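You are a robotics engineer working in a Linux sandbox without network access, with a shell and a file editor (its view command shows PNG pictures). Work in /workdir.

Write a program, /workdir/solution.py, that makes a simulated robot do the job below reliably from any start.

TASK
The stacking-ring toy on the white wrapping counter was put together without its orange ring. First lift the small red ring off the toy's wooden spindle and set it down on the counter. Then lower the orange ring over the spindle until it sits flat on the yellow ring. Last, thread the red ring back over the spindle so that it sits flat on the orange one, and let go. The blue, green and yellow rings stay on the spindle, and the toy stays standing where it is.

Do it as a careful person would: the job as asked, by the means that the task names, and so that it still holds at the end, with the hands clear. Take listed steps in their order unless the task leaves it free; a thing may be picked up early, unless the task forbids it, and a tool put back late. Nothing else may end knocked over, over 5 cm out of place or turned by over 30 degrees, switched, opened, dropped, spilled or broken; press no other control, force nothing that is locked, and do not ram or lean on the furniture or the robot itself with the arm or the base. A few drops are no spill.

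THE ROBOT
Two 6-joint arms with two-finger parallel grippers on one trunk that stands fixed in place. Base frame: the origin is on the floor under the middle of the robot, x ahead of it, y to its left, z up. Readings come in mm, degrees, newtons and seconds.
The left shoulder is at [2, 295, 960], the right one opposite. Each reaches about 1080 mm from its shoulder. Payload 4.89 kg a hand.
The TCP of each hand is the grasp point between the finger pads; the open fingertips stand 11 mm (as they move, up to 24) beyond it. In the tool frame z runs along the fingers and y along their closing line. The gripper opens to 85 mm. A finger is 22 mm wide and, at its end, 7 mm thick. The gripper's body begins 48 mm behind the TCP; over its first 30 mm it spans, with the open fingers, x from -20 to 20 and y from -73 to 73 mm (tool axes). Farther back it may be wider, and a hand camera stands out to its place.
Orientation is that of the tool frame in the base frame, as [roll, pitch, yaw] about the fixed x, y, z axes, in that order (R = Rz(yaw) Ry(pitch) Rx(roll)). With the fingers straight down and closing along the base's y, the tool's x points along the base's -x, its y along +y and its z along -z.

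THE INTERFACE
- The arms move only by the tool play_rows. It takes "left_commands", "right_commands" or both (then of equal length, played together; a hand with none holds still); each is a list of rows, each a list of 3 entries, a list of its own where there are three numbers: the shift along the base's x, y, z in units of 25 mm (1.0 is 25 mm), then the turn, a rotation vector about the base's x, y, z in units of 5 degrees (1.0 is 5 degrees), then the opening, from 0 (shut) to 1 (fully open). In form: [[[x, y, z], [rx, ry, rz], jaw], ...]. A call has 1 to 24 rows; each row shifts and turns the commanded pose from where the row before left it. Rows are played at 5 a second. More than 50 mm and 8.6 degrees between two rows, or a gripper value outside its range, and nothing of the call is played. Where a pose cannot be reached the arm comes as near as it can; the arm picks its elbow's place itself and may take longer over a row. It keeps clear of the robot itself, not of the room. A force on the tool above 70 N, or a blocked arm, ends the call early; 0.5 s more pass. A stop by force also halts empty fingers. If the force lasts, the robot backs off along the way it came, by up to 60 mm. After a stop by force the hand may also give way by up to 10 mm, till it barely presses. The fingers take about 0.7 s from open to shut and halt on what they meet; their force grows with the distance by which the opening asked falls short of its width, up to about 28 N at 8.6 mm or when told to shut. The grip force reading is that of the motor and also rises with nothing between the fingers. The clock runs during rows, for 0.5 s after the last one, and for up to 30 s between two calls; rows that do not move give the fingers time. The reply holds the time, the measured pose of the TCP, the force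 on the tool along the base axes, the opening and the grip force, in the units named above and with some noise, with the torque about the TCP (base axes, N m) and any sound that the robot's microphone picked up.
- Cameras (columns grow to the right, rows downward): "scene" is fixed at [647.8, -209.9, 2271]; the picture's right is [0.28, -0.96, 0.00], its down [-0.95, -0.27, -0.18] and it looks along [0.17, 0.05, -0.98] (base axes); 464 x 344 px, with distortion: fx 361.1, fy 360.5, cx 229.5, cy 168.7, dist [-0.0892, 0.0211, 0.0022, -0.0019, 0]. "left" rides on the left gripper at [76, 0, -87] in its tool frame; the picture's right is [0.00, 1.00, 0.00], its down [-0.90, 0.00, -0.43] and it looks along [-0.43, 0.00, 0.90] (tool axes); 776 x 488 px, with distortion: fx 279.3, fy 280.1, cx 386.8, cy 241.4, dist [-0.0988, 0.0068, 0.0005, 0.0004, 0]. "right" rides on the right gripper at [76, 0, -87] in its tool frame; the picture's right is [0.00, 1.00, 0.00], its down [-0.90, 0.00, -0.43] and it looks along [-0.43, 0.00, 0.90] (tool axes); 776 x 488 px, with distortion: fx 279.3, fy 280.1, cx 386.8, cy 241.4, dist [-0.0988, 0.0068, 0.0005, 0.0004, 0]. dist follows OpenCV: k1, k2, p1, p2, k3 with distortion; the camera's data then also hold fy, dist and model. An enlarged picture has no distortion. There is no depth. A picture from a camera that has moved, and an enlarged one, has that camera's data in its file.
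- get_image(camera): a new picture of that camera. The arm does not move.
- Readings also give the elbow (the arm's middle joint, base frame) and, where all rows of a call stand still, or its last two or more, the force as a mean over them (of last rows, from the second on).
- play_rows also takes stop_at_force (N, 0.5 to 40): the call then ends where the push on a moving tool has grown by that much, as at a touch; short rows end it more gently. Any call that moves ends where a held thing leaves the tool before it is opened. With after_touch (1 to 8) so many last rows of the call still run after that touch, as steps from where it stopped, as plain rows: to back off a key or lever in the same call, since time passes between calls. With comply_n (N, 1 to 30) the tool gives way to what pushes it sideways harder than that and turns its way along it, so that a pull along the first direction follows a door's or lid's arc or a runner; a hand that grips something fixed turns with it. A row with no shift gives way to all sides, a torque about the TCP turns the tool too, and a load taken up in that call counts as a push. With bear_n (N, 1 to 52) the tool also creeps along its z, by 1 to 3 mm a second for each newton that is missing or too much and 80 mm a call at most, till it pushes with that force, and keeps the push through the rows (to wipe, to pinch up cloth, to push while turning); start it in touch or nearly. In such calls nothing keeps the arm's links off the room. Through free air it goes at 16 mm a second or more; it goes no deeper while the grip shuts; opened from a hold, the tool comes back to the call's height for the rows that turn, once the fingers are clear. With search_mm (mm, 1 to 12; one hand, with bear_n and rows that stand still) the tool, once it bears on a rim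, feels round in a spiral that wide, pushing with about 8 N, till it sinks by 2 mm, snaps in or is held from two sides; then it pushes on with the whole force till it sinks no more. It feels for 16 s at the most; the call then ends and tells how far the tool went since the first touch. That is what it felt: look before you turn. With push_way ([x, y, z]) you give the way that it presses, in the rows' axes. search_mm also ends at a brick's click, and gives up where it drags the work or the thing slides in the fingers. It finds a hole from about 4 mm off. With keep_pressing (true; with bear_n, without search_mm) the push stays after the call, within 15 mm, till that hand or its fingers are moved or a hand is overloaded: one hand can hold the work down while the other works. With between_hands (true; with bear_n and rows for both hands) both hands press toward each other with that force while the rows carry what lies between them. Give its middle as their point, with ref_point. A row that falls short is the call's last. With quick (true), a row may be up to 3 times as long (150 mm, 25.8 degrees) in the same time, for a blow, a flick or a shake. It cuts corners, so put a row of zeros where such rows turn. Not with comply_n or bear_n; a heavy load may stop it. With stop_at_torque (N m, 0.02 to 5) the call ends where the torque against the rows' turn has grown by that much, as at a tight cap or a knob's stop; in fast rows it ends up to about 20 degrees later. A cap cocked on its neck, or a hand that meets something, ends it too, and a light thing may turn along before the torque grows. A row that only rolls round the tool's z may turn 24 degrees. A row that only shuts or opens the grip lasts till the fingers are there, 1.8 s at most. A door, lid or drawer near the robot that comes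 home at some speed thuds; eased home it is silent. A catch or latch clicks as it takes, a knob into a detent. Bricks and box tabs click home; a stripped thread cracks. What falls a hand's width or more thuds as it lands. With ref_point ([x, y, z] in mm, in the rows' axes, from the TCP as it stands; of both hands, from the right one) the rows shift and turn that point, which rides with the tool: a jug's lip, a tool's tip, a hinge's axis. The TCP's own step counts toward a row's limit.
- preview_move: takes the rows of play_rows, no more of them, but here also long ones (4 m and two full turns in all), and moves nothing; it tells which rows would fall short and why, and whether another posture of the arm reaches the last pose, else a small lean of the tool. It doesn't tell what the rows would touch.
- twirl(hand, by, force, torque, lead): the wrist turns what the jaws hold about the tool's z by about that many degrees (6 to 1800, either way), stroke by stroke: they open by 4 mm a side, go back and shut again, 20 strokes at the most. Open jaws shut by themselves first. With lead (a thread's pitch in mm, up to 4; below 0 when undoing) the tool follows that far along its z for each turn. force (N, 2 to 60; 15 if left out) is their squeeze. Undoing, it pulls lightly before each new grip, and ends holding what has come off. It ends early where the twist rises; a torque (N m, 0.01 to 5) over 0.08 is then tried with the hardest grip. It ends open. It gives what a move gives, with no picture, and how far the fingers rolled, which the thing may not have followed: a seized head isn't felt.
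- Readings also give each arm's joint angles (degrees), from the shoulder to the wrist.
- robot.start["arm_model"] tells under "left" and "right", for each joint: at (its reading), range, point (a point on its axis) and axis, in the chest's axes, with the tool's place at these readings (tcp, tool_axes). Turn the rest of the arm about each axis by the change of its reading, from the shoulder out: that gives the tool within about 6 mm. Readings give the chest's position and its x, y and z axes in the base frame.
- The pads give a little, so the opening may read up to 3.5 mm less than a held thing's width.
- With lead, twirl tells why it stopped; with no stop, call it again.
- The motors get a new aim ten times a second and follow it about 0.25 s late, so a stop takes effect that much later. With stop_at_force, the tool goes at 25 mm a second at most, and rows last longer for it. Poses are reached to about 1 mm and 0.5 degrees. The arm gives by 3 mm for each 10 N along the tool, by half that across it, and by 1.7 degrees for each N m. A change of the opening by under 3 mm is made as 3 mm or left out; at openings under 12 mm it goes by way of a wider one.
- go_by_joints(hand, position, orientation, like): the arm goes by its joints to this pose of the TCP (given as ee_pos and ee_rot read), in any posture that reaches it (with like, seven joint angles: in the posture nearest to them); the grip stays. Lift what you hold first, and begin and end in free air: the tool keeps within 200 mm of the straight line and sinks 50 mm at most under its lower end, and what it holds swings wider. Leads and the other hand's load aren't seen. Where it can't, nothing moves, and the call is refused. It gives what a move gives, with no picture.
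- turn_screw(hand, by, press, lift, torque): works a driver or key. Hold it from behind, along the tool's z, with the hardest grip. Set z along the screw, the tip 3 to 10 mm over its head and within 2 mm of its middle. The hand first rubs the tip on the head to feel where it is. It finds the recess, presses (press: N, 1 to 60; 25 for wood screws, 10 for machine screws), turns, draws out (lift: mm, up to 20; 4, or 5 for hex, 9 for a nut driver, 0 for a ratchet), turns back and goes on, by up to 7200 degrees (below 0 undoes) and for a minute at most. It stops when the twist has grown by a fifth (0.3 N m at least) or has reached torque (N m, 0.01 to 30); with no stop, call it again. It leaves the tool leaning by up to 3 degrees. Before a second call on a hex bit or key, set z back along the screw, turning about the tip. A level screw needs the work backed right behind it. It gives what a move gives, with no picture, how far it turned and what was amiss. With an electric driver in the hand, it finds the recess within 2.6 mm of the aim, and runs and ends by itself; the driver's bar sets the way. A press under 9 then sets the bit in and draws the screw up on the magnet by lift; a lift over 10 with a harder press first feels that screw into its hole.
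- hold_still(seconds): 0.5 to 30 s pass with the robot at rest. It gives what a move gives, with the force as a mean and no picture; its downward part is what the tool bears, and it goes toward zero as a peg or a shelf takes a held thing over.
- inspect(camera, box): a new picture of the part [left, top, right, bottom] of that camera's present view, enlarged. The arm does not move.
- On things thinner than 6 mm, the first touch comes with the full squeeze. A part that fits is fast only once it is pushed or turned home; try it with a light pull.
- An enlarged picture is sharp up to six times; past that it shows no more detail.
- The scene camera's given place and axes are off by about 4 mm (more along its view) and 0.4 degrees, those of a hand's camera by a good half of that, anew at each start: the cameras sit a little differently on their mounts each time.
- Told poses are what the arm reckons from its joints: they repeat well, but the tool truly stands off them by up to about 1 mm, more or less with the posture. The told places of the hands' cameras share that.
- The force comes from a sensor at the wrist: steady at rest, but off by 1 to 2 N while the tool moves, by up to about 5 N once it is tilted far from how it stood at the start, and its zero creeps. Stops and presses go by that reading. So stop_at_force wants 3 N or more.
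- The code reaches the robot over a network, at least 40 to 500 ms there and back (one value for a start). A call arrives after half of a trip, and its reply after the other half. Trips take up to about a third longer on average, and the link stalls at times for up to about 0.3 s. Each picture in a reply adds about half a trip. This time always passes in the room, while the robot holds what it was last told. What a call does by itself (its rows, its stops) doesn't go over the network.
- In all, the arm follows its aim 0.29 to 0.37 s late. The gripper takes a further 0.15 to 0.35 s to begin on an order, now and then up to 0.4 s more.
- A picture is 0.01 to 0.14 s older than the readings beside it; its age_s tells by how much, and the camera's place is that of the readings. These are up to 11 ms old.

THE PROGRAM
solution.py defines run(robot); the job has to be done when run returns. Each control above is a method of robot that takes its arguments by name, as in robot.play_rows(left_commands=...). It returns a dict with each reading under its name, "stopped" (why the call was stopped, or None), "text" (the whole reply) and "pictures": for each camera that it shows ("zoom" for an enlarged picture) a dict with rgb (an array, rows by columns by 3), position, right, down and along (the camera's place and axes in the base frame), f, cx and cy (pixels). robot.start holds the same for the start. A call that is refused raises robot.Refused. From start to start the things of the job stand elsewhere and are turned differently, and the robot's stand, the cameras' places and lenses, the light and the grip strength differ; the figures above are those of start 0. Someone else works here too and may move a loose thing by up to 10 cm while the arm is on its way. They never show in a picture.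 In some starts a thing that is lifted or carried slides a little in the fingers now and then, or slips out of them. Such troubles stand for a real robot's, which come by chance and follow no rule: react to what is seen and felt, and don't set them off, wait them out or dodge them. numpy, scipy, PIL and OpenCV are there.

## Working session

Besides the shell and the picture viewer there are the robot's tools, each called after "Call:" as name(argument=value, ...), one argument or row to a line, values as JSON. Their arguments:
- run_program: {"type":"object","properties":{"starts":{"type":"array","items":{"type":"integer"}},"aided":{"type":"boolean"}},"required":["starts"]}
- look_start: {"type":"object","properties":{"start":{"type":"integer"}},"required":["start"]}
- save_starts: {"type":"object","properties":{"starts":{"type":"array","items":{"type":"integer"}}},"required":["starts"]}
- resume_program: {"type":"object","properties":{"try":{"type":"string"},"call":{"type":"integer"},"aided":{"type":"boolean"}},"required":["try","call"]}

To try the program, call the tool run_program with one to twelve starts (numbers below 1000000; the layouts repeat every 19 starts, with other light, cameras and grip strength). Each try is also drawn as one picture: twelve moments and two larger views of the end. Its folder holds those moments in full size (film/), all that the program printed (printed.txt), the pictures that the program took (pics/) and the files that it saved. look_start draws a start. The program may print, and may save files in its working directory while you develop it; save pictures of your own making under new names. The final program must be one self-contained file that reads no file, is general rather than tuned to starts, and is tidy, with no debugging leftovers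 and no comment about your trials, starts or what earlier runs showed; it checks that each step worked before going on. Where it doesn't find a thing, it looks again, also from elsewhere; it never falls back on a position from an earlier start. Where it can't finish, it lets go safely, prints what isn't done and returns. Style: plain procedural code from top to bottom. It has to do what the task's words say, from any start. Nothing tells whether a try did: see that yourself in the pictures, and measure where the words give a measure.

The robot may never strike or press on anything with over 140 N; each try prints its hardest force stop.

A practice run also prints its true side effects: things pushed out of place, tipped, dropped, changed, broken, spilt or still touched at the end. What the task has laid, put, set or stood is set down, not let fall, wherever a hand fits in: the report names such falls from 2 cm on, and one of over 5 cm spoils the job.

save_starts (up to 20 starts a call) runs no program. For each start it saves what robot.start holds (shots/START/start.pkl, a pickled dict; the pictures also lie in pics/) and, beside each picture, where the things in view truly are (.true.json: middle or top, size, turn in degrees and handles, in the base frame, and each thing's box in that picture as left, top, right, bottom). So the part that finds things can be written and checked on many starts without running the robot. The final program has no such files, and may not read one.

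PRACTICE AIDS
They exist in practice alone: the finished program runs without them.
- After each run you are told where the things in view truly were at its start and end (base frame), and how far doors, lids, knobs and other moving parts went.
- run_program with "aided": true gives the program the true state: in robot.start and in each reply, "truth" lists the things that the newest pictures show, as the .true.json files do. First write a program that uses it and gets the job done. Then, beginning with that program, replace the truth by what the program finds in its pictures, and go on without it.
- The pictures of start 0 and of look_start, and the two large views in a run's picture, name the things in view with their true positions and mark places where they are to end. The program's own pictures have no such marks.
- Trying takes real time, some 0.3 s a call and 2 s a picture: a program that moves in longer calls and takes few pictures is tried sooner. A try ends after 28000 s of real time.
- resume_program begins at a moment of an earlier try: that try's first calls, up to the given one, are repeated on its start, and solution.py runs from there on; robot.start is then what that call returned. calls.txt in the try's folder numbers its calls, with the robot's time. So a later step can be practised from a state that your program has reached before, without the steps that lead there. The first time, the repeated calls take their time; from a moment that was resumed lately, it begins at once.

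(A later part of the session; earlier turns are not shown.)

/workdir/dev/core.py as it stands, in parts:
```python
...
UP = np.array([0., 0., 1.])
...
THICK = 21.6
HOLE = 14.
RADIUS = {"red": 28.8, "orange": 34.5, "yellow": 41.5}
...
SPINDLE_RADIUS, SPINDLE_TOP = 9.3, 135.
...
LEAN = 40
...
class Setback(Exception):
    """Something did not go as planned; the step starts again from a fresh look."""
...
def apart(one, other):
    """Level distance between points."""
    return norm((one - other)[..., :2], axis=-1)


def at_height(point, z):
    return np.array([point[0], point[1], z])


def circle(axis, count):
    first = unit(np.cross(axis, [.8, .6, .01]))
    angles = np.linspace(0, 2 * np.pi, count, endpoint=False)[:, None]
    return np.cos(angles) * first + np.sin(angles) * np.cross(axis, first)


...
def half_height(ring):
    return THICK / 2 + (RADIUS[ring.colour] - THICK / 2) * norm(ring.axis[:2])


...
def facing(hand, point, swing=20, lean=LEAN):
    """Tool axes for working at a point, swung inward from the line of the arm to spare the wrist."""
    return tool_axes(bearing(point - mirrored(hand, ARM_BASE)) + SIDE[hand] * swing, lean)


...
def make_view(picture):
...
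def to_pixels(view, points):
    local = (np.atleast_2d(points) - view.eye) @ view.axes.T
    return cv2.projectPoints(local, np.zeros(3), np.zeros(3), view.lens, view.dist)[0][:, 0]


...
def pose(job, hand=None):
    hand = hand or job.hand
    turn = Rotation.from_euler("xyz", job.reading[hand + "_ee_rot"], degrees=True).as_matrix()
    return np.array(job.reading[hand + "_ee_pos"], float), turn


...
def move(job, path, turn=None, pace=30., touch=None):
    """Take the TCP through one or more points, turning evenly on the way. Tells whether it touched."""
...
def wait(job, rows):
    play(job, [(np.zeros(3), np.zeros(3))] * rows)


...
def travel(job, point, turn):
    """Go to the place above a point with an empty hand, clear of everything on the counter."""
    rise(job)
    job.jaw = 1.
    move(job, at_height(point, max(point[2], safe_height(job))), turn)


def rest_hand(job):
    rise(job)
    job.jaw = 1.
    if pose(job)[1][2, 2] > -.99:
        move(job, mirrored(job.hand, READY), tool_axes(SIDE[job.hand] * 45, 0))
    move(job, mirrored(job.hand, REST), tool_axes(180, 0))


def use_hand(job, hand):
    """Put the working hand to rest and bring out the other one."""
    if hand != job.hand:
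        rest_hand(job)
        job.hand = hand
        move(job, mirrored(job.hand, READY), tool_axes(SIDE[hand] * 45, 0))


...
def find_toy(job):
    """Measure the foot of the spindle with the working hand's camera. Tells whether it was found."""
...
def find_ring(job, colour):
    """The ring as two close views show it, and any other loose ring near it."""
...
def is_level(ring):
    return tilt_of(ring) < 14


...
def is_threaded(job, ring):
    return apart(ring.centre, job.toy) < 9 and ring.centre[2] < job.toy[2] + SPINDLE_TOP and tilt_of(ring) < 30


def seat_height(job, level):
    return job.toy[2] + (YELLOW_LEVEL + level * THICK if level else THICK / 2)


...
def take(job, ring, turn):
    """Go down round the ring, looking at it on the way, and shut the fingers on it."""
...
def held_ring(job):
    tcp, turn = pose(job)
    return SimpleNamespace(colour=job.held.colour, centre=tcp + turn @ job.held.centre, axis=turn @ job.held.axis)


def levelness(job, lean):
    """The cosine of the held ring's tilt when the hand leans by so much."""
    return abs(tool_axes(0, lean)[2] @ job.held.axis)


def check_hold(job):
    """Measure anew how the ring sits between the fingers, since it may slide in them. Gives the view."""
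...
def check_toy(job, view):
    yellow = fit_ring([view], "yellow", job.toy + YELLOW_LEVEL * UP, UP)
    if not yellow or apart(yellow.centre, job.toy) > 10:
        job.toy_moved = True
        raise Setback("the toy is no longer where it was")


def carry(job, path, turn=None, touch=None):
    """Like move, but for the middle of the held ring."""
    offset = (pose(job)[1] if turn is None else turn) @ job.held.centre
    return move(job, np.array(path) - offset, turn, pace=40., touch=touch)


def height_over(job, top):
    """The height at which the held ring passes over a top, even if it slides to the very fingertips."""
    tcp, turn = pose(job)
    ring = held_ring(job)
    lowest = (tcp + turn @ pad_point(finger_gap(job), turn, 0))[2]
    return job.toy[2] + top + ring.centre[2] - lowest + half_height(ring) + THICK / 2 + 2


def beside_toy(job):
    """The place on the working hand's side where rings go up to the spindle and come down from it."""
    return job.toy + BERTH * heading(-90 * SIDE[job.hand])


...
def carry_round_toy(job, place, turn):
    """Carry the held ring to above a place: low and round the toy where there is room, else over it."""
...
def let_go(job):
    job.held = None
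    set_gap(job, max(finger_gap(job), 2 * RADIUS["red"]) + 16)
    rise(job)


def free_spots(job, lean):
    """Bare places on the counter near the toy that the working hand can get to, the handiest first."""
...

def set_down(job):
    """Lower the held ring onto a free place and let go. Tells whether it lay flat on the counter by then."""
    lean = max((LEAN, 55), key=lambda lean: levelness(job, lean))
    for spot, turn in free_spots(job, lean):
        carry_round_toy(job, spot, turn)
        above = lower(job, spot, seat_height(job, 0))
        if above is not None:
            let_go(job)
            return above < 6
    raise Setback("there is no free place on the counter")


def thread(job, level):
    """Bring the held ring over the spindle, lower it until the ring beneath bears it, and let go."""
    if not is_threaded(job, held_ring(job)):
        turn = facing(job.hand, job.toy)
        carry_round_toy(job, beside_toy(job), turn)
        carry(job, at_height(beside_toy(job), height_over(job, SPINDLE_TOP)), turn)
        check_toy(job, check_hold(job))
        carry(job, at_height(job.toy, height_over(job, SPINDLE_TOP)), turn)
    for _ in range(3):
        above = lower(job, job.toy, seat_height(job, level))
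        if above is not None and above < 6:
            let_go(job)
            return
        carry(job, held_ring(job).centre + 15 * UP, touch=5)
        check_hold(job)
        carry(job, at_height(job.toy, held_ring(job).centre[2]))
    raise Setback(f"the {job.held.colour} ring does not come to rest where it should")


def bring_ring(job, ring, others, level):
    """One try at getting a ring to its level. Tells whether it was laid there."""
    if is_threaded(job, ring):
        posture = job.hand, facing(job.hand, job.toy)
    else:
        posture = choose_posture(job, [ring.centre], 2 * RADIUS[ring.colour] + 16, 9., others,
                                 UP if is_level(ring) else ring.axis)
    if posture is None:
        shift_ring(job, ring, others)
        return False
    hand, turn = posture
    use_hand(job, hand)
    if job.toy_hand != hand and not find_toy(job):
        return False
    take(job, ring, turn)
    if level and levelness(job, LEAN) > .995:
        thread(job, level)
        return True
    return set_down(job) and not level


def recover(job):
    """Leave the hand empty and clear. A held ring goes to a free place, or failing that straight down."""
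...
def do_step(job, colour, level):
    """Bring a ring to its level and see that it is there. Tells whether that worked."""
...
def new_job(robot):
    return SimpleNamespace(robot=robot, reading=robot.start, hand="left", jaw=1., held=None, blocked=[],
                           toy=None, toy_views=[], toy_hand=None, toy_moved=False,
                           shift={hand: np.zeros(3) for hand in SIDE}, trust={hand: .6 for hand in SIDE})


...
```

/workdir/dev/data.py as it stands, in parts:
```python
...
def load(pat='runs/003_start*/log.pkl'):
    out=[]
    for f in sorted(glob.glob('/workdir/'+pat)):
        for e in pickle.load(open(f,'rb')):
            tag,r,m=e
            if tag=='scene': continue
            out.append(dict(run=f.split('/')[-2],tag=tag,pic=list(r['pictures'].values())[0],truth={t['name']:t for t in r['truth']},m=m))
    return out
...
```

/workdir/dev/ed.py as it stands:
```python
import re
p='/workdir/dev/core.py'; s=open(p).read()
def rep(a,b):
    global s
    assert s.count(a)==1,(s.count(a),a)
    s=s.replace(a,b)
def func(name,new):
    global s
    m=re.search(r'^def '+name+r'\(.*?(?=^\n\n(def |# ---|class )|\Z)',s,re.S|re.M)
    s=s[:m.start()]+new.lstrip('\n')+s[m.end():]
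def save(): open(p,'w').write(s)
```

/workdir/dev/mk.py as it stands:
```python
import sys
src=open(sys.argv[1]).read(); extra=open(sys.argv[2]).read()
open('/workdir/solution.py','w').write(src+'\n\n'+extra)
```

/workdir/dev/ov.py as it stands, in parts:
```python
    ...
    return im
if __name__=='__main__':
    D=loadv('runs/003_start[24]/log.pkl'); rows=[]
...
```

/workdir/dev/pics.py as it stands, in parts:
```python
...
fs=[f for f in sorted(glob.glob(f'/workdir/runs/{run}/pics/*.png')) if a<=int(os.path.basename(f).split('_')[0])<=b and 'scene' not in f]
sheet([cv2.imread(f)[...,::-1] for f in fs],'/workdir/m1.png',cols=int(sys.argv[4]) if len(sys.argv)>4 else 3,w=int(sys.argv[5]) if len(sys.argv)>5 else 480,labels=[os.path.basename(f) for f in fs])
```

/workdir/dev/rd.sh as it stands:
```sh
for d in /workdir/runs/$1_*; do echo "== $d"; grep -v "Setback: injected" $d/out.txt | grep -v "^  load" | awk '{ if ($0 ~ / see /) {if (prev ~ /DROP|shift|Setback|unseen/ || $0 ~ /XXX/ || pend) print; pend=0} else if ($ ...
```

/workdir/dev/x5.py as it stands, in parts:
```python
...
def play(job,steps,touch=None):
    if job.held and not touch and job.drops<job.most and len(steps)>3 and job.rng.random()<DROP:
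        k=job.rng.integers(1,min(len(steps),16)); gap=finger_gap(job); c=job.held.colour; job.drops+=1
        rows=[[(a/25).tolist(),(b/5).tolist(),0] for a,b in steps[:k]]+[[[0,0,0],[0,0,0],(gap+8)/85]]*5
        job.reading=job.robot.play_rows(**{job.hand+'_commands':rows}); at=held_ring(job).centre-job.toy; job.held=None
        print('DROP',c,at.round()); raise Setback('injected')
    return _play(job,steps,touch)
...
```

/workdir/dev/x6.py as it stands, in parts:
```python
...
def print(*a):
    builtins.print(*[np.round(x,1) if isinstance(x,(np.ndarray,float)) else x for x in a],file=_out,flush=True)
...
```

Call:
run_program(
  starts=[32,34],
  aided=true,
)

```text
start 32: the program ran to its end; ended at 565 s after 518 calls; force stops 0; side effects: none; picture: runs/020_start32/film.png
truly, at the start (base frame, mm): red ring middle [810.0, -50.0, 988.0], turned -90.0 degrees; wrapping counter top [910.0, -100.0, 900.0], turned -90.0 degrees; orange ring middle [657.0, -139.0, 911.0], turned 35.0 degrees; stacking rings middle [810.0, -50.0, 967.0], turned -90.0 degrees
truly, at the end (base frame, mm): red ring middle [810.0, -50.0, 988.0], turned 163.0 degrees; wrapping counter top [910.0, -100.0, 900.0], turned -90.0 degrees; orange ring middle [918.0, -141.0, 911.0], turned -71.0 degrees; stacking rings middle [810.0, -50.0, 967.0], turned -90.0 degrees
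truly, parts that move: top wrapping unit drawer slides from 0 (shut) to 475 (open) mm: 0 at the start, 0 to 0 on the way, 0 at the end; ink pad lid turns from 0 (shut) to 180 (open) degrees: 179.3 at the start, 179.3 to 179.3 on the way, 179.3 at the end; second wrapping unit drawer slides from 0 (shut) to 475 (open) mm: 0 at the start, 0 to 0 on the way, 0 at the end

start 34: the program ran to its end; ended at 571 s after 518 calls; force stops 0; side effects: none; picture: runs/020_start34/film.png
truly, at the start (base frame, mm): red ring middle [810.0, 0.0, 988.0], turned -90.0 degrees; wrapping counter top [910.0, -50.0, 900.0], turned -90.0 degrees; orange ring middle [641.0, -22.0, 911.0], turned -172.0 degrees; stacking rings middle [810.0, 0.0, 967.0], turned -90.0 degrees; yellow ring middle [810.0, 0.0, 967.0], turned -90.0 degrees; green ring middle [810.0, 0.0, 945.0], turned -90.0 degrees
truly, at the end (base frame, mm): red ring middle [810.0, -1.0, 988.0], turned 165.0 degrees; wrapping counter top [910.0, -50.0, 900.0], turned -90.0 degrees; orange ring middle [917.0, -91.0, 911.0], turned 77.0 degrees; stacking rings middle [810.0, 0.0, 967.0], turned -90.0 degrees
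truly, parts that move: top wrapping unit drawer slides from 0 (shut) to 475 (open) mm: 0 at the start, 0 to 0 on the way, 0 at the end; ink pad lid turns from 0 (shut) to 180 (open) degrees: 179.3 at the start, 179.3 to 179.3 on the way, 179.3 at the end; second wrapping unit drawer slides from 0 (shut) to 475 (open) mm: 0 at the start, 0 to 0 on the way, 0 at the end
```

```bash
cd /workdir && cp dev/core_v11.py solution.py; for d in runs/020_*; do cut -c1-200 $d/out.txt; done
```

```text
{'at': [8.52, -11.58, 0.0, 79.53, 67.93, 89.99, 8.54], 'range': [[-170.0, 170.0], [-95.0, 112.0], [0.0, 0.0], [2.0, 164.0], [-66.0, 273.0], [-170.0, 170.0], [-175.0, 175.0]], 'point': [[60.0, -420.0, 
13.7 right see red [ 0.  0. 90.] 8 0
49.7 right see red [107. -90.  12.] 0 0
59.8 right see red [107. -90.  11.] 1 0
92.2 right see red [  48. -131.   12.] 2 0
124.4 right see red [ -48. -132.   11.] 0 0
joints [4.2, 44.7, 0.0, 63.4, 137.9, 71.6, 175.2] tilt 26.2
touch True 20.4
161.4 right see red [102. -88.  12.] 0 0
193.6 right see red [   0. -140.   12.] 1 0
204.3 right see red [   0. -140.   11.] 1 0
237.3 right see red [107. -89.  12.] 1 0
269.1 right see red [  47. -131.   12.] 1 0
300.4 right see red [ 1.  1. 90.] 8 0
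311.6 right see orange [-153.  -88.   12.] 1 0
345.6 right see orange [108. -90.  13.] 2 0
356.0 right see orange [108. -90.  11.] 1 0
389.0 right see orange [ -81. -115.   12.] 1 0
421.2 right see orange [107. -89.  12.] 1 0
joints [2.3, 21.1, 0.0, 102.3, 152.0, 68.6, 175.3] tilt 28.2
touch True 24.1
458.2 right see orange [ -87. -113.   12.] 0 0
490.6 right see orange [107. -90.  12.] 2 0
501.0 right see orange [107. -90.  12.] 1 0
534.3 right see orange [ -80. -114.   12.] 1 0
{'at': [24.45, -10.09, 0.0, 80.45, 70.37, 90.0, 24.42], 'range': [[-170.0, 170.0], [-95.0, 112.0], [0.0, 0.0], [2.0, 164.0], [-66.0, 273.0], [-170.0, 170.0], [-175.0, 175.0]], 'point': [[60.0, -420.0,
13.9 right see red [ 0.  0. 90.] 8 0
49.6 right see red [108. -90.  12.] 1 0
60.1 right see red [108. -90.  12.] 1 0
93.2 right see red [ -80. -115.   11.] 1 0
125.4 right see red [107. -91.  12.] 3 0
joints [6.3, 23.3, 0.0, 98.4, 150.0, 68.8, 175.1] tilt 28.3
touch True 20.8
162.8 right see red [ -83. -116.   12.] 1 0
195.3 right see red [108. -91.  12.] 1 0
206.0 right see red [108. -91.  11.] 2 0
239.4 right see red [ -80. -115.   11.] 1 0
272.1 right see red [108. -91.  11.] 2 0
303.7 right see red [ 1. -1. 90.] 7 0
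315.3 right see orange [-169.  -22.   12.] 1 0
349.8 right see orange [108. -90.  11.] 2 0
360.5 right see orange [108. -90.  12.] 2 0
393.4 right see orange [ -80. -115.   11.] 1 0
426.3 right see orange [107. -91.  12.] 2 0
joints [6.5, 23.6, 0.0, 98.8, 151.2, 68.8, 175.0] tilt 27.9
touch True 24.9
463.5 right see orange [ -76. -116.   12.] 1 0
496.2 right see orange [107. -90.  12.] 2 0
506.9 right see orange [107. -90.  12.] 2 0
540.1 right see orange [ -80. -115.   12.] 1 0
```

```bash
cd /workdir && cat > dev/f1.py <<'E'
import pickle,sys,glob
sys.path.insert(0,'/workdir/dev')
from core import *
from scipy.ndimage import gaussian_filter, median_filter
def polar(d,n=720,m=48):
    v=make_view(d['pic']); R=RADIUS[d['colour']]; wall=(R-HOLE)/2
    ph=np.radians(np.linspace(25,135,m))[:,None,None]
    pts=d['centre']+(R-wall+wall*np.cos(ph))*circle(UP,n)[None]+THICK/2*np.sin(ph)*UP
    px=to_pixels(v,pts.reshape(-1,3)).T[::-1]
    rgb=d['pic']['rgb'].astype(np.float32)
    return np.stack([map_coordinates(cv2.GaussianBlur(rgb[...,k],(0,0),.8),px,order=1).reshape(m,n) for k in range(3)],-1)
if __name__=='__main__':
    rows=[]
    for f in sorted(glob.glob(f'/workdir/runs/{sys.argv[1]}/data.pkl')):
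        for d in pickle.load(open(f,'rb')):
            p=polar(d); g=p[...,1]+p[...,2]
            h=gaussian_filter(g,(1,2),mode=('nearest','wrap'))-median_filter(g,(1,41),mode='wrap')
            im=np.hstack([np.clip(p*1.3,0,255)[...,::-1],np.repeat(np.clip(60+8*h,0,255)[...,None],3,2)]).astype(np.uint8).copy()
            cv2.putText(im,f"{d['truth'].get('tilt')} {d['truth'].get('turn')}",(2,14),0,.45,(255,255,255))
            rows.append(im); rows.append(np.zeros((3,1440,3),np.uint8))
    print(d['truth'])
    cv2.imwrite('/workdir/m1.png',np.vstack(rows))
E
python dev/f1.py 020_start32
```

```text
{'name': 'orange ring', 'centre': [730.0, -165.0, 911.0], 'size': [70.0, 67.0, 22.0], 'yaw': -69.0, 'tilt': 0, 'foot_top_z': [900.0, 921.0]}
```

View /workdir/m1.png

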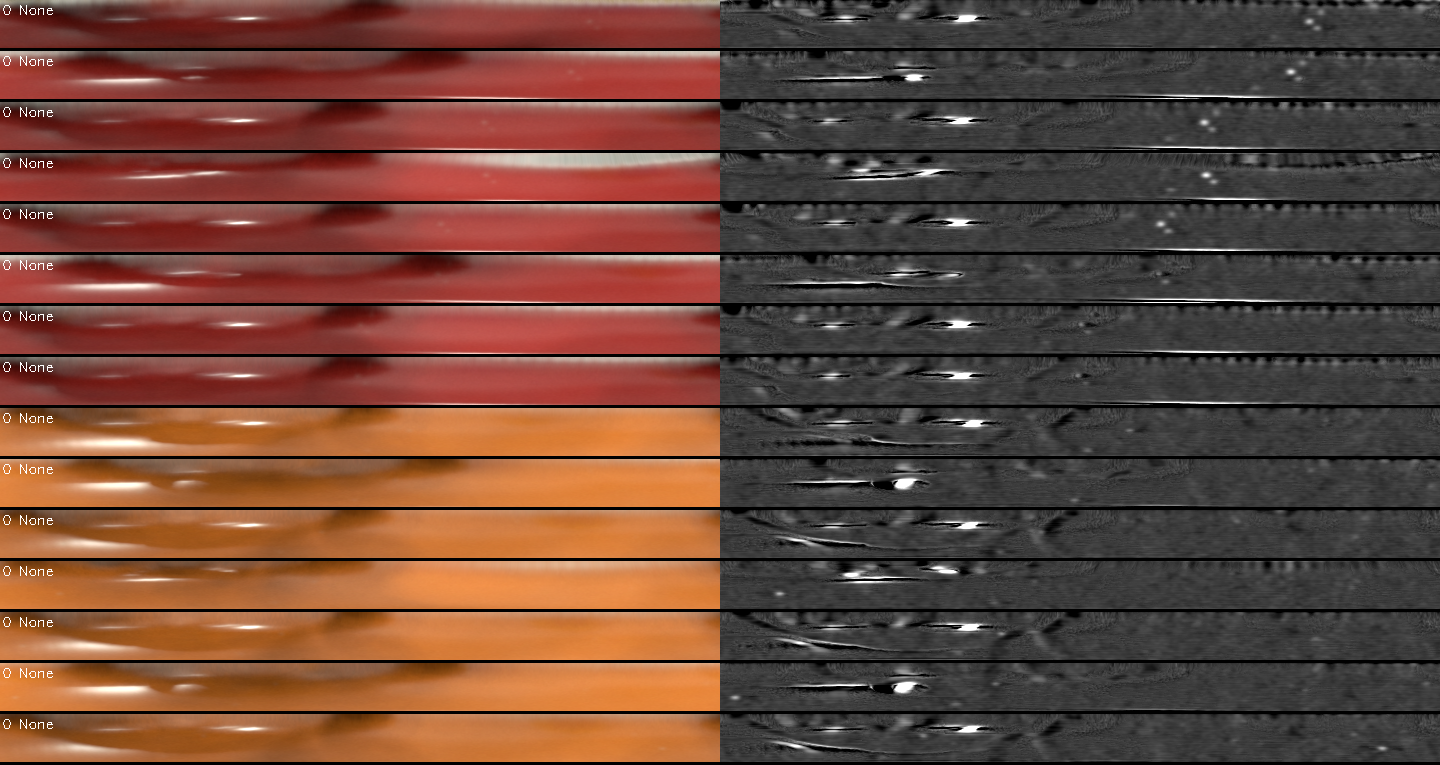

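```bash
cd /workdir/dev && python - <<'E'
from ed import *
func('lower','''
def lower(job, place, level):
    """Lower the held ring at a place, to just below its level. Tells whether something came to bear it."""
    return carry(job, at_height(place, seat_height(job, level) - 10), touch=4)
''')
func('set_down','''
def set_down(job):
    """Lower the held ring onto a free place until the counter bears it, and let go."""
    lean = max((LEAN, 55), key=lambda lean: levelness(job, lean))
    for spot, turn in free_spots(job, lean):
        carry_round_toy(job, spot, turn)
        borne = lower(job, spot, 0)
        ring = held_ring(job)
        if borne and ring.centre[2] - half_height(ring) < job.toy[2] + 18:
            let_go(job)
            return
    raise Setback("there is no free place on the counter")
''')
func('thread','''
def thread(job, level):
    """Bring the held ring over the spindle, lower it until the ring beneath bears it, and let go."""
    if is_threaded(job, held_ring(job)):
        carry(job, held_ring(job).centre + 12 * UP, touch=5)
    else:
        turn = facing(job.hand, job.toy)
        carry_round_toy(job, beside_toy(job), turn)
        carry(job, at_height(beside_toy(job), height_over(job, SPINDLE_TOP)), turn)
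        check_toy(job, check_hold(job))
        carry(job, at_height(job.toy, height_over(job, SPINDLE_TOP)), turn)
    for _ in range(3):
        borne = lower(job, job.toy, level)
        check_hold(job)
        if borne and held_ring(job).centre[2] < seat_height(job, level) + 6:
            let_go(job)
            return
        carry(job, held_ring(job).centre + 15 * UP, touch=5)
        check_hold(job)
        carry(job, at_height(job.toy, held_ring(job).centre[2]))
    raise Setback(f"the {job.held.colour} ring does not come to rest where it should")
''')
rep('''    return set_down(job) and not level
''','''    set_down(job)
    return level == 0
''')
save()
E
cd .. && python - <<'E'
s=open('dev/x5.py').read()
s=s.replace("k=job.rng.integers(1,min(len(steps),16))","k=len(steps) if job.rng.random()<.5 else job.rng.integers(1,min(len(steps),16)); k=min(k,18)").replace("SEED=1","SEED=2").replace("DROP=.3","DROP=.35")
open('dev/x5.py','w').write(s)
E
python dev/mk.py dev/core.py dev/x5.py
```

```text
(no output)
```

Call:
run_program(
  starts=[36,46,49],
  aided=true,
)

```text
start 36: the program ran to its end; ended at 776 s after 499 calls; force stops 0; side effects: ring toy red tipped; picture: runs/021_start36/film.png
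truly, at the start (base frame, mm): red ring middle [860.0, -50.0, 988.0], turned -90.0 degrees; wrapping counter top [960.0, -100.0, 900.0], turned -90.0 degrees; orange ring middle [705.0, -142.0, 911.0], turned -5.0 degrees; stacking rings middle [860.0, -50.0, 967.0], turned -90.0 degrees; gift card middle [810.0, -350.0, 900.0], turned -90.0 degrees; scrap of brown paper middle [780.0, -561.0, 905.0], its own corners [[714.0, -527.0, 901.0], [765.0, -633.0, 900.0], [846.0, -594.0, 900.0], [795.0, -488.0, 901.0]], 100% lying open
truly, at the end (base frame, mm): red ring middle [860.0, -50.0, 1010.0], turned 100.0 degrees; wrapping counter top [960.0, -100.0, 900.0], turned -90.0 degrees; orange ring middle [861.0, -50.0, 988.0], turned 15.0 degrees; stacking rings middle [860.0, -50.0, 967.0], turned -90.0 degrees
truly, parts that move: top wrapping unit drawer slides from 0 (shut) to 475 (open) mm: 0 at the start, 0 to 0 on the way, 0 at the end; ink pad lid turns from 0 (shut) to 180 (open) degrees: 179.3 at the start, 179.3 to 179.3 on the way, 179.3 at the end; second wrapping unit drawer slides from 0 (shut) to 475 (open) mm: 0 at the start, 0 to 0 on the way, 0 at the end

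start 46: the program ran to its end; ended at 629 s after 546 calls; force stops 0; side effects: ring toy orange was dropped, not set down; orange ring was let fall 8 cm into its place; picture: runs/021_start46/film.png
truly, at the start (base frame, mm): red ring middle [860.0, 0.0, 988.0], turned -90.0 degrees; wrapping counter top [960.0, -50.0, 900.0], turned -90.0 degrees; orange ring middle [714.0, 28.0, 911.0], turned 57.0 degrees; stacking rings middle [860.0, 0.0, 967.0], turned -90.0 degrees
truly, at the end (base frame, mm): red ring middle [860.0, 0.0, 1010.0], turned 95.0 degrees; wrapping counter top [960.0, -50.0, 900.0], turned -90.0 degrees; orange ring middle [860.0, 1.0, 988.0], turned 42.0 degrees; stacking rings middle [860.0, 0.0, 967.0], turned -90.0 degrees
truly, parts that move: top wrapping unit drawer slides from 0 (shut) to 475 (open) mm: 0 at the start, 0 to 0 on the way, 0 at the end; ink pad lid turns from 0 (shut) to 180 (open) degrees: 179.3 at the start, 179.3 to 179.3 on the way, 179.3 at the end; second wrapping unit drawer slides from 0 (shut) to 475 (open) mm: 0 at the start, 0 to 0 on the way, 0 at the end

start 49: the program ran to its end; ended at 593 s after 465 calls; force stops 0; side effects: ring toy red was dropped, not set down; ring toy orange was dropped, not set down; orange ring was let fall 7 cm into its place; picture: runs/021_start49/film.png
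truly, at the start (base frame, mm): red ring middle [860.0, -50.0, 988.0], turned -90.0 degrees; wrapping counter top [960.0, -100.0, 900.0], turned -90.0 degrees; orange ring middle [738.0, -31.0, 911.0], turned -179.0 degrees; stacking rings middle [860.0, -50.0, 967.0], turned -90.0 degrees
truly, at the end (base frame, mm): red ring middle [860.0, -51.0, 1010.0], turned -92.0 degrees; wrapping counter top [960.0, -100.0, 900.0], turned -90.0 degrees; orange ring middle [859.0, -50.0, 988.0], turned -163.0 degrees; stacking rings middle [860.0, -50.0, 967.0], turned -90.0 degrees
truly, parts that move: top wrapping unit drawer slides from 0 (shut) to 475 (open) mm: 0 at the start, 0 to 0 on the way, 0 at the end; ink pad lid turns from 0 (shut) to 180 (open) degrees: 179.3 at the start, 179.3 to 179.3 on the way, 179.3 at the end; second wrapping unit drawer slides from 0 (shut) to 475 (open) mm: 0 at the start, 0 to 0 on the way, 0 at the end
```

```bash
cd /workdir && cp dev/core.py solution.py && cp dev/core.py dev/core_v12.py && bash dev/rd.sh 021 | grep -v "^ take" | cut -c1-110
```

```text
== /workdir/runs/021_start36
DROP red [ 71. -108. 50.]
61.8 right see red [ 912. -147.6 913. ] 3 0.9 rel [ 52. -97. 13.] others 1 red* [912, -148, 911] 0
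DROP orange [-100. -81. 50.]
162.1 right see orange [ 719.1 -140.5 911.1] 0 0.9 rel [-141. -91. 10.] others 1 orange* [719, -141, 911] 0
DROP red [ -0. -130. 90.]
261.8 right see red [ 860.8 -181.8 912.1] 1 0.9 rel [ 1. -132. 11.] others 1 red* [861, -182, 911] 0
Setback: the red ring slipped out of the fingers
351.4 right see red [ 915.5 -206.9 926.7] 88 0.8 rel [ 56. -157. 27.] others 1 red* [915, -208, 927] 90
DROP orange [ 0. -130. 48.]
509.1 right see orange [ 872.5 -197. 911.2] 1 0.9 rel [ 12. -147. 10.] others 1 orange* [872, -198, 911] 0
DROP orange [ -0. -130. 167.]
550.1 right see orange [ 855.2 -184.7 911.5] 1 0.9 rel [ -5. -135. 11.] others 1 orange* [855, -185, 911] 0
Setback: the orange ring slipped out of the fingers
589.2 right see orange [ 857. -185.5 911.1] 1 0.9 rel [ -3. -136. 10.] others 1 orange* [857, -186, 911] 0
DROP orange [ -2. -130. 49.]
628.5 right see orange [ 858.7 -184.9 910.9] 1 0.9 rel [ -2. -135. 10.] others 1 orange* [859, -185, 911] 0
DROP orange [ -0. -129. 50.]
669.6 right see orange [ 859.9 -181.1 910.9] 1 0.9 rel [ -0. -131. 10.] others 1 orange* [860, -182, 911] 0
STEP red 2 True [860.0, -50.0, 967.0]
== /workdir/runs/021_start46
DROP red [108. -90. 49.]
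47.4 right see red [967.5 -91.1 914.8] 2 0.9 rel [108. -93. 13.] others 1 red* [967, -93, 911] 0
DROP red [ -81. -114. 51.]
78.7 right see red [ 781.1 -112.9 914.5] 2 0.9 rel [ -79. -114. 12.] others 1 red* [780, -115, 911] 0
DROP red [ -40. -124. 51.]
108.5 right see red [ 852.2 -130.6 913.7] 1 0.9 rel [ -8. -132. 11.] others 1 red* [851, -133, 911] 0
DROP red [107. -89. 51.]
139.2 right see red [967.7 -87.1 913.2] 1 0.9 rel [107. -89. 11.] others 0 red* [967, -90, 911] 0
Setback: the orange ring slipped out of the fingers
214.5 right see orange [718.6 35.3 912.6] 1 0.9 rel [-142. 33. 10.] others 1 orange* [718, 33, 911] 0
DROP orange [ -0. -130. 48.]
245.3 right see orange [ 865.3 -128.8 913.1] 1 0.9 rel [ 5. -130. 11.] others 1 orange* [864, -131, 911] 0
DROP orange [ -0. 0. 167.]
271.8 right see orange [858.5 3.5 989.9] 1 0.8 rel [-1. 2. 89.] others 0 orange* [858, 2, 988] 0
DROP red [ 1. -130. 50.]
336.2 right see red [ 880.9 -130.8 913.9] 2 0.9 rel [ 21. -132. 13.] others 1 red* [880, -133, 911] 0
Setback: the red ring slipped out of the fingers
401.2 right see red [847.3 -90.6 914.1] 3 0.9 rel [-12. -92. 12.] others 1 red* [846, -93, 911] 0
Setback: the orange ring slipped out of the fingers
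519.3 right see orange [ 856.6 -106. 912.4] 1 0.9 rel [ -4. -108. 10.] others 1 orange* [856, -108, 911] 0
Setback: the red ring slipped out of the fingers
590.5 right see red [ 862.2 -125.8 912.9] 0 0.9 rel [ 2. -127. 11.] others 1 red* [861, -128, 911] 0
STEP red 2 True [860.0, 0.0, 967.0]
== /workdir/runs/021_start49
DROP red [ 1. -130. 168.]
148.1 right see red [ 799.6 -118.7 910.6] 2 0.9 rel [-60. -68. 11.] others 1 red* [800, -119, 911] 0
DROP red [ 0. -130. 51.]
181.3 right see red [ 860.4 -181.5 911.3] 2 0.9 rel [ 1. -131. 12.] others 1 red* [860, -182, 911] 0
DROP orange [ -0. -130. 89.]
353.7 right see orange [ 876.4 -166.2 910.6] 2 0.9 rel [ 16. -116. 11.] others 1 orange* [876, -166, 911] 0
DROP orange [ 0. 0. 167.]
382.4 right see orange [858.2 -50. 987.4] 1 0.8 rel [-2. 0. 88.] others 0 orange* [859, -50, 988] 0
DROP red [ -0. -130. 50.]
452.8 right see red [ 857.5 -173.9 911.3] 1 0.9 rel [ -2. -123. 12.] others 1 red* [857, -174, 911] 0
Setback: the red ring slipped out of the fingers
484.4 right see red [ 857.3 -172.9 911.6] 2 0.9 rel [ -2. -123. 12.] others 1 red* [857, -173, 911] 0
DROP red [ 0. -130. 168.]
517.8 right see red [ 857.8 -181.9 911.2] 2 0.9 rel [ -2. -132. 12.] others 1 red* [858, -182, 911] 0
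DROP red [ 0. -130. 51.]
551.2 right see red [ 859.1 -180.3 911.3] 2 0.9 rel [ -1. -130. 12.] others 1 red* [859, -180, 911] 0
STEP red 2 True [860.0, -50.0, 967.0]
```

```bash
cd /workdir && grep -A4 "^351" runs/021_start36/out.txt | cut -c1-120; awk '$2>315 && $2<345' runs/021_start36/calls.txt | awk '{printf "%s %s %s; ", $1,$2,substr($4,1,4)}'; python - <<'E'
import json,glob,os,numpy as np
for f in sorted(glob.glob('/workdir/runs/021_start36/pics/*right.true.json')):
    d=json.load(open(f)); d=d.get('things',d) if isinstance(d,dict) else d
    for t in d:
        if t['name']=='red ring' and 20<t.get('tilt',0)<160: print(os.path.basename(f),{k:v for k,v in t.items() if k in('centre','yaw','tilt','up','axis','size')})
E
```

```text
351.4 right see red [ 915.5 -206.9  926.7] 88 0.8 rel [  56. -157.   27.] others 1 red* [915.0, -208.0, 927.0] 90
  take right 24 12
396.5 right see red [ 960.9 -147.9  912.6] 1 0.9 rel [101. -98.  13.] others 1 red* [961.0, -148.0, 911.0] 180
STEP red 0 True [860.0, -50.0, 967.0]
405.1 right see orange [860.6 -50.1 988.3] 1 0.8 rel [ 1.  0. 89.] others 0 orange* [861.0, -50.0, 988.0] 0
203 316.9 play; 204 317.3 get_; 205 320.4 play; 206 320.8 get_; 207 323.5 play; 208 325.0 play; 209 325.4 get_; 210 326.0 prev; 211 328.5 play; 212 328.9 get_; 213 332.2 play; 214 334.9 play; 215 337.6 play; 216 338.0 prev; 217 340.7 play; 218 341.1 get_; 219 341.7 prev; 220 344.4 play; 221 344.8 get_; 
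```

```bash
cd /workdir && cat > dev/x7.py <<'E'
import builtins, traceback
_out=None
def print(*a):
    builtins.print(*[np.round(x,1) if isinstance(x,(np.ndarray,float)) else x for x in a],file=_out,flush=True)
def truth(job):
    r=job.robot.get_image(camera='scene')
    for t in r.get('truth',[]):
        if t['name']=='red ring': return t
def run(robot):
    global _out; _out=open('out.txt','w')
    job = new_job(robot)
    try:
        use_hand(job,'right'); do_step(job,'red',0)
        for k in range(36):
            pace=(40.,20.)[k%2]
            ring,others=find_ring(job,'red')
            if ring is None: break
            if not is_level(ring) or apart(ring.centre,job.toy)<110 or apart(ring.centre,job.toy)>200:
                if not do_step(job,'red',0): break
                ring,others=find_ring(job,'red')
            t0=[t for t in job.reading.get('truth',[]) if t['name']=='red ring'] or [truth(job)]
            phase='take'
            try:
                take(job,ring,facing(job.hand,ring.centre))
                g=beside_toy(job); off=held_ring(job).centre-pose(job)[0]
                P=lambda dx,h: at_height(g+[dx,0,0],job.toy[2]+h)-off
                phase='up'; move(job,[at_height(pose(job)[0],job.toy[2]+60),P(0,168)],pace=45.)
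                phase='high'
                loop=[P(80,168),P(80,100),P(80,168),P(0,168),P(0,100),P(0,168)]
                move(job,loop*(2 if pace>30 else 1),pace=pace)
                phase='down'; check_hold(job); set_down(job)
            except Setback as e:
                at=pose(job)[0]-job.toy
                recover(job); travel(job,job.toy+[-150,-150,0],facing('right',job.toy)); 
                r=job.robot.get_image(camera='right'); t=[t for t in r.get('truth',[]) if t['name']=='red ring'] or [truth(job)]
                if t[0] and t0[0]: print('SLIP',phase,pace,'h',round(at[2]),'dist',round(apart(np.array(t[0]['centre'])-job.toy,at)),'tilt',abs(t[0]['tilt']-t0[0]['tilt']),str(e)[13:20])
                else: print('SLIP',phase,pace,'unknown')
    except Exception: print(traceback.format_exc())
E
python dev/mk.py dev/core.py dev/x7.py
```

```text
(no output)
```

Call:
run_program(
  starts=[36,46,49,21,38,45],
  aided=true,
)

```text
start 36: the program ran to its end; ended at 2067 s after 1127 calls; force stops 0; side effects: ring toy red was dropped, not set down; red ring was let fall 5 cm into its place; picture: runs/022_start36/film.png
truly, at the start (base frame, mm): red ring middle [860.0, -50.0, 988.0], turned -90.0 degrees; wrapping counter top [960.0, -100.0, 900.0], turned -90.0 degrees; orange ring middle [705.0, -142.0, 911.0], turned -5.0 degrees; stacking rings middle [860.0, -50.0, 967.0], turned -90.0 degrees; gift card middle [810.0, -350.0, 900.0], turned -90.0 degrees; scrap of brown paper middle [780.0, -561.0, 905.0], its own corners [[714.0, -527.0, 901.0], [765.0, -633.0, 900.0], [846.0, -594.0, 900.0], [795.0, -488.0, 901.0]], 100% lying open
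truly, at the end (base frame, mm): red ring middle [937.0, -126.0, 911.0], turned 158.0 degrees; wrapping counter top [960.0, -100.0, 900.0], turned -90.0 degrees; orange ring middle [705.0, -142.0, 911.0], turned -5.0 degrees; stacking rings middle [860.0, -50.0, 967.0], turned -90.0 degrees; yellow ring middle [860.0, -50.0, 967.0], turned -90.0 degrees; green ring middle [860.0, -50.0, 945.0], turned -90.0 degrees; gift card middle [810.0, -350.0, 900.0], turned -90.0 degrees; blue ring middle [860.0, -50.0, 924.0], turned -90.0 degrees; birthday stamp middle [1010.0, -350.0, 939.0], turned -90.0 degrees; scrap of brown paper middle [780.0, -561.0, 905.0], its own corners [[714.0, -527.0, 901.0], [765.0, -633.0, 900.0], [846.0, -594.0, 900.0], [795.0, -488.0, 901.0]], 100% lying open; top wrapping unit drawer middle [907.0, -400.0, 779.0], slid to 0.0 (shut 0.0, open 475.0); ink pad middle [974.0, -490.0, 906.0], turned -90.0 degrees
truly, parts that move: top wrapping unit drawer slides from 0 (shut) to 475 (open) mm: 0 at the start, 0 to 0 on the way, 0 at the end; ink pad lid turns from 0 (shut) to 180 (open) degrees: 179.3 at the start, 179.3 to 179.3 on the way, 179.3 at the end; second wrapping unit drawer slides from 0 (shut) to 475 (open) mm: 0 at the start, 0 to 0 on the way, 0 at the end

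start 46: the program ran to its end; ended at 2486 s after 2085 calls; force stops 0; side effects: none; picture: runs/022_start46/film.png
truly, at the start (base frame, mm): red ring middle [860.0, 0.0, 988.0], turned -90.0 degrees; wrapping counter top [960.0, -50.0, 900.0], turned -90.0 degrees; orange ring middle [714.0, 28.0, 911.0], turned 57.0 degrees; stacking rings middle [860.0, 0.0, 967.0], turned -90.0 degrees
truly, at the end (base frame, mm): red ring middle [779.0, -115.0, 911.0], turned 7.0 degrees; wrapping counter top [960.0, -50.0, 900.0], turned -90.0 degrees; orange ring middle [714.0, 28.0, 911.0], turned 57.0 degrees; stacking rings middle [860.0, 0.0, 967.0], turned -90.0 degrees; yellow ring middle [860.0, 0.0, 967.0], turned -90.0 degrees; green ring middle [860.0, 0.0, 945.0], turned -90.0 degrees; blue ring middle [860.0, 0.0, 924.0], turned -90.0 degrees; gift card middle [810.0, -300.0, 900.0], turned -90.0 degrees; birthday stamp middle [1010.0, -300.0, 939.0], turned -90.0 degrees; top wrapping unit drawer middle [907.0, -350.0, 779.0], slid to 0.0 (shut 0.0, open 475.0); ink pad middle [974.0, -440.0, 906.0], turned -90.0 degrees; scrap of brown paper middle [780.0, -511.0, 905.0], its own corners [[714.0, -477.0, 901.0], [765.0, -583.0, 900.0], [846.0, -544.0, 900.0], [795.0, -438.0, 901.0]], 100% lying open
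truly, parts that move: top wrapping unit drawer slides from 0 (shut) to 475 (open) mm: 0 at the start, 0 to 0 on the way, 0 at the end; ink pad lid turns from 0 (shut) to 180 (open) degrees: 179.3 at the start, 179.3 to 179.3 on the way, 179.3 at the end; second wrapping unit drawer slides from 0 (shut) to 475 (open) mm: 0 at the start, 0 to 0 on the way, 0 at the end

start 49: the program ran to its end; ended at 2357 s after 1841 calls; force stops 0; side effects: ring toy red tipped; ring toy red was dropped, not set down; picture: runs/022_start49/film.png
truly, at the start (base frame, mm): red ring middle [860.0, -50.0, 988.0], turned -90.0 degrees; wrapping counter top [960.0, -100.0, 900.0], turned -90.0 degrees; orange ring middle [738.0, -31.0, 911.0], turned -179.0 degrees; stacking rings middle [860.0, -50.0, 967.0], turned -90.0 degrees
truly, at the end (base frame, mm): red ring middle [889.0, -226.0, 911.0], turned -35.0 degrees; wrapping counter top [960.0, -100.0, 900.0], turned -90.0 degrees; orange ring middle [738.0, -31.0, 911.0], turned -179.0 degrees; stacking rings middle [860.0, -50.0, 967.0], turned -90.0 degrees; yellow ring middle [860.0, -49.0, 967.0], turned -90.0 degrees; green ring middle [860.0, -50.0, 945.0], turned -90.0 degrees; gift card middle [810.0, -350.0, 900.0], turned -90.0 degrees; blue ring middle [860.0, -50.0, 924.0], turned -90.0 degrees; birthday stamp middle [1010.0, -350.0, 939.0], turned -90.0 degrees; scrap of brown paper middle [780.0, -561.0, 905.0], its own corners [[714.0, -527.0, 901.0], [765.0, -633.0, 900.0], [846.0, -594.0, 900.0], [795.0, -488.0, 901.0]], 100% lying open; top wrapping unit drawer middle [907.0, -400.0, 779.0], slid to 0.0 (shut 0.0, open 475.0); ink pad middle [974.0, -490.0, 906.0], turned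 -90.0 degrees
truly, parts that move: top wrapping unit drawer slides from 0 (shut) to 475 (open) mm: 0 at the start, 0 to 0 on the way, 0 at the end; ink pad lid turns from 0 (shut) to 180 (open) degrees: 179.3 at the start, 179.3 to 179.3 on the way, 179.3 at the end; second wrapping unit drawer slides from 0 (shut) to 475 (open) mm: 0 at the start, 0 to 0 on the way, 0 at the end

start 21: the program ran to its end; ended at 2592 s after 1972 calls; force stops 0; side effects: ring toy red tipped; picture: runs/022_start21/film.png
truly, at the start (base frame, mm): red ring middle [910.0, -50.0, 988.0], turned -90.0 degrees; wrapping counter top [1010.0, -100.0, 900.0], turned -90.0 degrees; orange ring middle [759.0, 73.0, 911.0], turned -60.0 degrees; stacking rings middle [910.0, -50.0, 967.0], turned -90.0 degrees
truly, at the end (base frame, mm): red ring middle [1018.0, -140.0, 911.0], turned -34.0 degrees; wrapping counter top [1010.0, -100.0, 900.0], turned -90.0 degrees; orange ring middle [759.0, 73.0, 911.0], turned -60.0 degrees; stacking rings middle [910.0, -50.0, 967.0], turned -90.0 degrees; yellow ring middle [910.0, -50.0, 967.0], turned -90.0 degrees; green ring middle [910.0, -50.0, 945.0], turned -90.0 degrees; blue ring middle [910.0, -50.0, 924.0], turned -90.0 degrees; birthday stamp middle [1060.0, -350.0, 939.0], turned -90.0 degrees; sealed roll of gift wrap middle [1235.0, -280.0, 920.0], turned -90.0 degrees; gift card middle [860.0, -350.0, 900.0], turned -90.0 degrees; sealed roll of gift wrap middle [1285.0, -250.0, 920.0], turned -90.0 degrees; ink pad middle [1024.0, -490.0, 906.0], turned -90.0 degrees; ink pad lid middle [1096.0, -490.0, 902.0], turned to 179.3 degrees (shut 0.0, open 180.0); top wrapping unit drawer middle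 [957.0, -400.0, 779.0], slid to 0.0 (shut 0.0, open 475.0)
truly, parts that move: top wrapping unit drawer slides from 0 (shut) to 475 (open) mm: 0 at the start, 0 to 0 on the way, 0 at the end; ink pad lid turns from 0 (shut) to 180 (open) degrees: 179.3 at the start, 179.3 to 179.3 on the way, 179.3 at the end; second wrapping unit drawer slides from 0 (shut) to 475 (open) mm: 0 at the start, 0 to 0 on the way, 0 at the end

start 38: the program ran to its end; ended at 2527 s after 1943 calls; force stops 0; side effects: ring toy red tipped; ring toy red was dropped, not set down; red ring was let fall 8 cm into its place; picture: runs/022_start38/film.png
truly, at the start (base frame, mm): red ring middle [910.0, 0.0, 988.0], turned -90.0 degrees; wrapping counter top [1010.0, -50.0, 900.0], turned -90.0 degrees; orange ring middle [752.0, -28.0, 911.0], turned -178.0 degrees; stacking rings middle [910.0, 0.0, 967.0], turned -90.0 degrees
truly, at the end (base frame, mm): red ring middle [910.0, -130.0, 911.0], turned 111.0 degrees; wrapping counter top [1010.0, -50.0, 900.0], turned -90.0 degrees; orange ring middle [752.0, -28.0, 911.0], turned -178.0 degrees; stacking rings middle [910.0, 0.0, 967.0], turned -90.0 degrees; yellow ring middle [910.0, 0.0, 967.0], turned -90.0 degrees; green ring middle [910.0, 0.0, 945.0], turned -90.0 degrees; gift card middle [860.0, -300.0, 900.0], turned -90.0 degrees; blue ring middle [910.0, 0.0, 924.0], turned -90.0 degrees; birthday stamp middle [1060.0, -300.0, 939.0], turned -90.0 degrees; scrap of brown paper middle [830.0, -511.0, 905.0], its own corners [[764.0, -477.0, 901.0], [815.0, -583.0, 900.0], [896.0, -544.0, 900.0], [845.0, -438.0, 901.0]], 100% lying open; top wrapping unit drawer middle [957.0, -350.0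, 779.0], slid to 0.0 (shut 0.0, open 475.0); ink pad middle [1024.0, -440.0, 906.0], turned -90.0 degrees
truly, parts that move: top wrapping unit drawer slides from 0 (shut) to 475 (open) mm: 0 at the start, 0 to 0 on the way, 0 at the end; ink pad lid turns from 0 (shut) to 180 (open) degrees: 179.3 at the start, 179.3 to 179.3 on the way, 179.3 at the end; second wrapping unit drawer slides from 0 (shut) to 475 (open) mm: 0 at the start, 0 to 0 on the way, 0 at the end

start 45: the program ran to its end; ended at 1815 s after 1180 calls; force stops 0; side effects: ring toy red tipped; picture: runs/022_start45/film.png
truly, at the start (base frame, mm): red ring middle [810.0, 0.0, 988.0], turned -90.0 degrees; wrapping counter top [910.0, -50.0, 900.0], turned -90.0 degrees; orange ring middle [678.0, -96.0, 911.0], turned -22.0 degrees; stacking rings middle [810.0, 0.0, 967.0], turned -90.0 degrees; gift card middle [760.0, -300.0, 900.0], turned -90.0 degrees; yellow ring middle [810.0, 0.0, 967.0], turned -90.0 degrees
truly, at the end (base frame, mm): red ring middle [917.0, -90.0, 911.0], turned 77.0 degrees; wrapping counter top [910.0, -50.0, 900.0], turned -90.0 degrees; orange ring middle [678.0, -96.0, 911.0], turned -22.0 degrees; stacking rings middle [810.0, 0.0, 967.0], turned -90.0 degrees; yellow ring middle [810.0, 0.0, 967.0], turned -90.0 degrees; green ring middle [810.0, 0.0, 945.0], turned -90.0 degrees; blue ring middle [810.0, 0.0, 924.0], turned -90.0 degrees; birthday stamp middle [960.0, -300.0, 939.0], turned -90.0 degrees; sealed roll of gift wrap middle [1135.0, -230.0, 920.0], turned -90.0 degrees; gift card middle [760.0, -300.0, 900.0], turned -90.0 degrees; sealed roll of gift wrap middle [1185.0, -200.0, 920.0], turned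 -90.0 degrees; ink pad middle [924.0, -440.0, 906.0], turned -90.0 degrees; ink pad lid middle [996.0, -440.0, 902.0], turned to 179.3 degrees (shut 0.0, open 180.0); top wrapping unit drawer middle [857.0, -350.0, 779.0], slid to 0.0 (shut 0.0, open 475.0)
truly, parts that move: top wrapping unit drawer slides from 0 (shut) to 475 (open) mm: 0 at the start, 0 to 0 on the way, 0 at the end; ink pad lid turns from 0 (shut) to 180 (open) degrees: 179.3 at the start, 179.3 to 179.3 on the way, 179.3 at the end; second wrapping unit drawer slides from 0 (shut) to 475 (open) mm: 0 at the start, 0 to 0 on the way, 0 at the end
```

```bash
cd /workdir && cp dev/core_v12.py solution.py; cat runs/022_*/out.txt | grep -v "^SLIP" | cut -c1-120 | sort | uniq -c | head; cat runs/022_*/out.txt | grep "^SLIP" | awk '{k=$2" "($2=="high"?$3:""); a[k]=a[k]" "$5"/"$7"/"$9} END{for(k in a) print k":"a[k]}'
```

```text
      9 Setback: the red ring slipped out of the fingers
down : 64/70/0 158/13/0 54/1/0 191/6/0 // 82/6/0 191/54/0 71/4/0 57/5/0 64/39/0 64/4/0 64/13/0
up : 167/44/0 180/49/0 152/45/0 175/11/0 181/59/0 182/32/0 179/18/0 154/54/0 151/57/0 144/60/0 169/14/0 151/78/0 153/77/0 168/51/0 181/50/0 173/34/0 181/76/0 167/63/0 152/73/0 182/84/180 175/59/0 172/28/0 152/17/0 182/60/165 182/21/0 137/48/0 175/39/0 182/63/90 162/33/0 146/55/0 145/53/0 159/92/0 152/52/0 181/7/0 144/45/0 168/24/0 182/79/180 181/22/0 183/3/0 182/56/0 182/28/0
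high 20.0: 181/5/0 156/14/0 180/42/0 168/29/0 180/36/0 138/34/90 // 139/13/0 182/16/0 182/18/180 182/21/0 160/71/180 115/9/90 182/17/0 137/10/0 168/87/180 164/24/0 178/4/0 162/1/0 148/4/0 115/5/0 118/21/90 182/36/0 118/64/180
high 40.0: 157/65/0 147/77/140 171/38/90 172/47/0 180/13/0 182/57/0 182/57/0 181/44/0 156/17/90 166/5/0 181/16/0 179/54/0 // 181/18/0 182/12/0 181/60/0 158/34/0 182/6/0 181/55/0 181/46/0 181/39/0 148/58/180 181/6/0 181/44/0 180/55/0 172/38/0 182/11/0 147/61/0
```

```bash
cd /workdir && cat > dev/x8.py <<'E'
import builtins, traceback
def run(robot):
    job = new_job(robot)
    colour,level=(('red',2),('orange',1))[int(robot.start['pictures']['right']['rgb'].sum())%2]
    log=open('out.txt','w')
    try:
        use_hand(job,'right'); do_step(job,'red',0)
        if level==2: do_step(job,'orange',1)
        for k in range(20):
            find_toy(job); ring,others=find_ring(job,colour)
            if not is_level(ring) or (not is_threaded(job,ring) and apart(ring.centre,job.toy)<110):
                do_step(job,colour,0); continue
            if not is_threaded(job,ring):
                do_step(job,colour,level); continue
            try:
                take(job,ring,facing(job.hand,job.toy))
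                carry(job,at_height(job.toy,height_over(job,SPINDLE_TOP)))
                wait(job,24); thread(job,level)
            except Setback as e:
                h=pose(job)[0][2]-job.toy[2]
                recover(job); find_toy(job); ring,_=find_ring(job,colour)
                builtins.print(colour,'slip at',round(h),e,(ring.centre-job.toy).round(),file=log,flush=True)
                if h>150 and is_threaded(job,ring): break
        builtins.print(do_step(job,colour,level),file=log,flush=True)
        rest_hand(job)
    except Exception: builtins.print(traceback.format_exc(),file=log,flush=True)
E
python dev/mk.py dev/core.py dev/x8.py; sed -i 's/^        except Setback as setback:\n            print("Setback:", setback)//' solution.py
```

```text
(no output)
```

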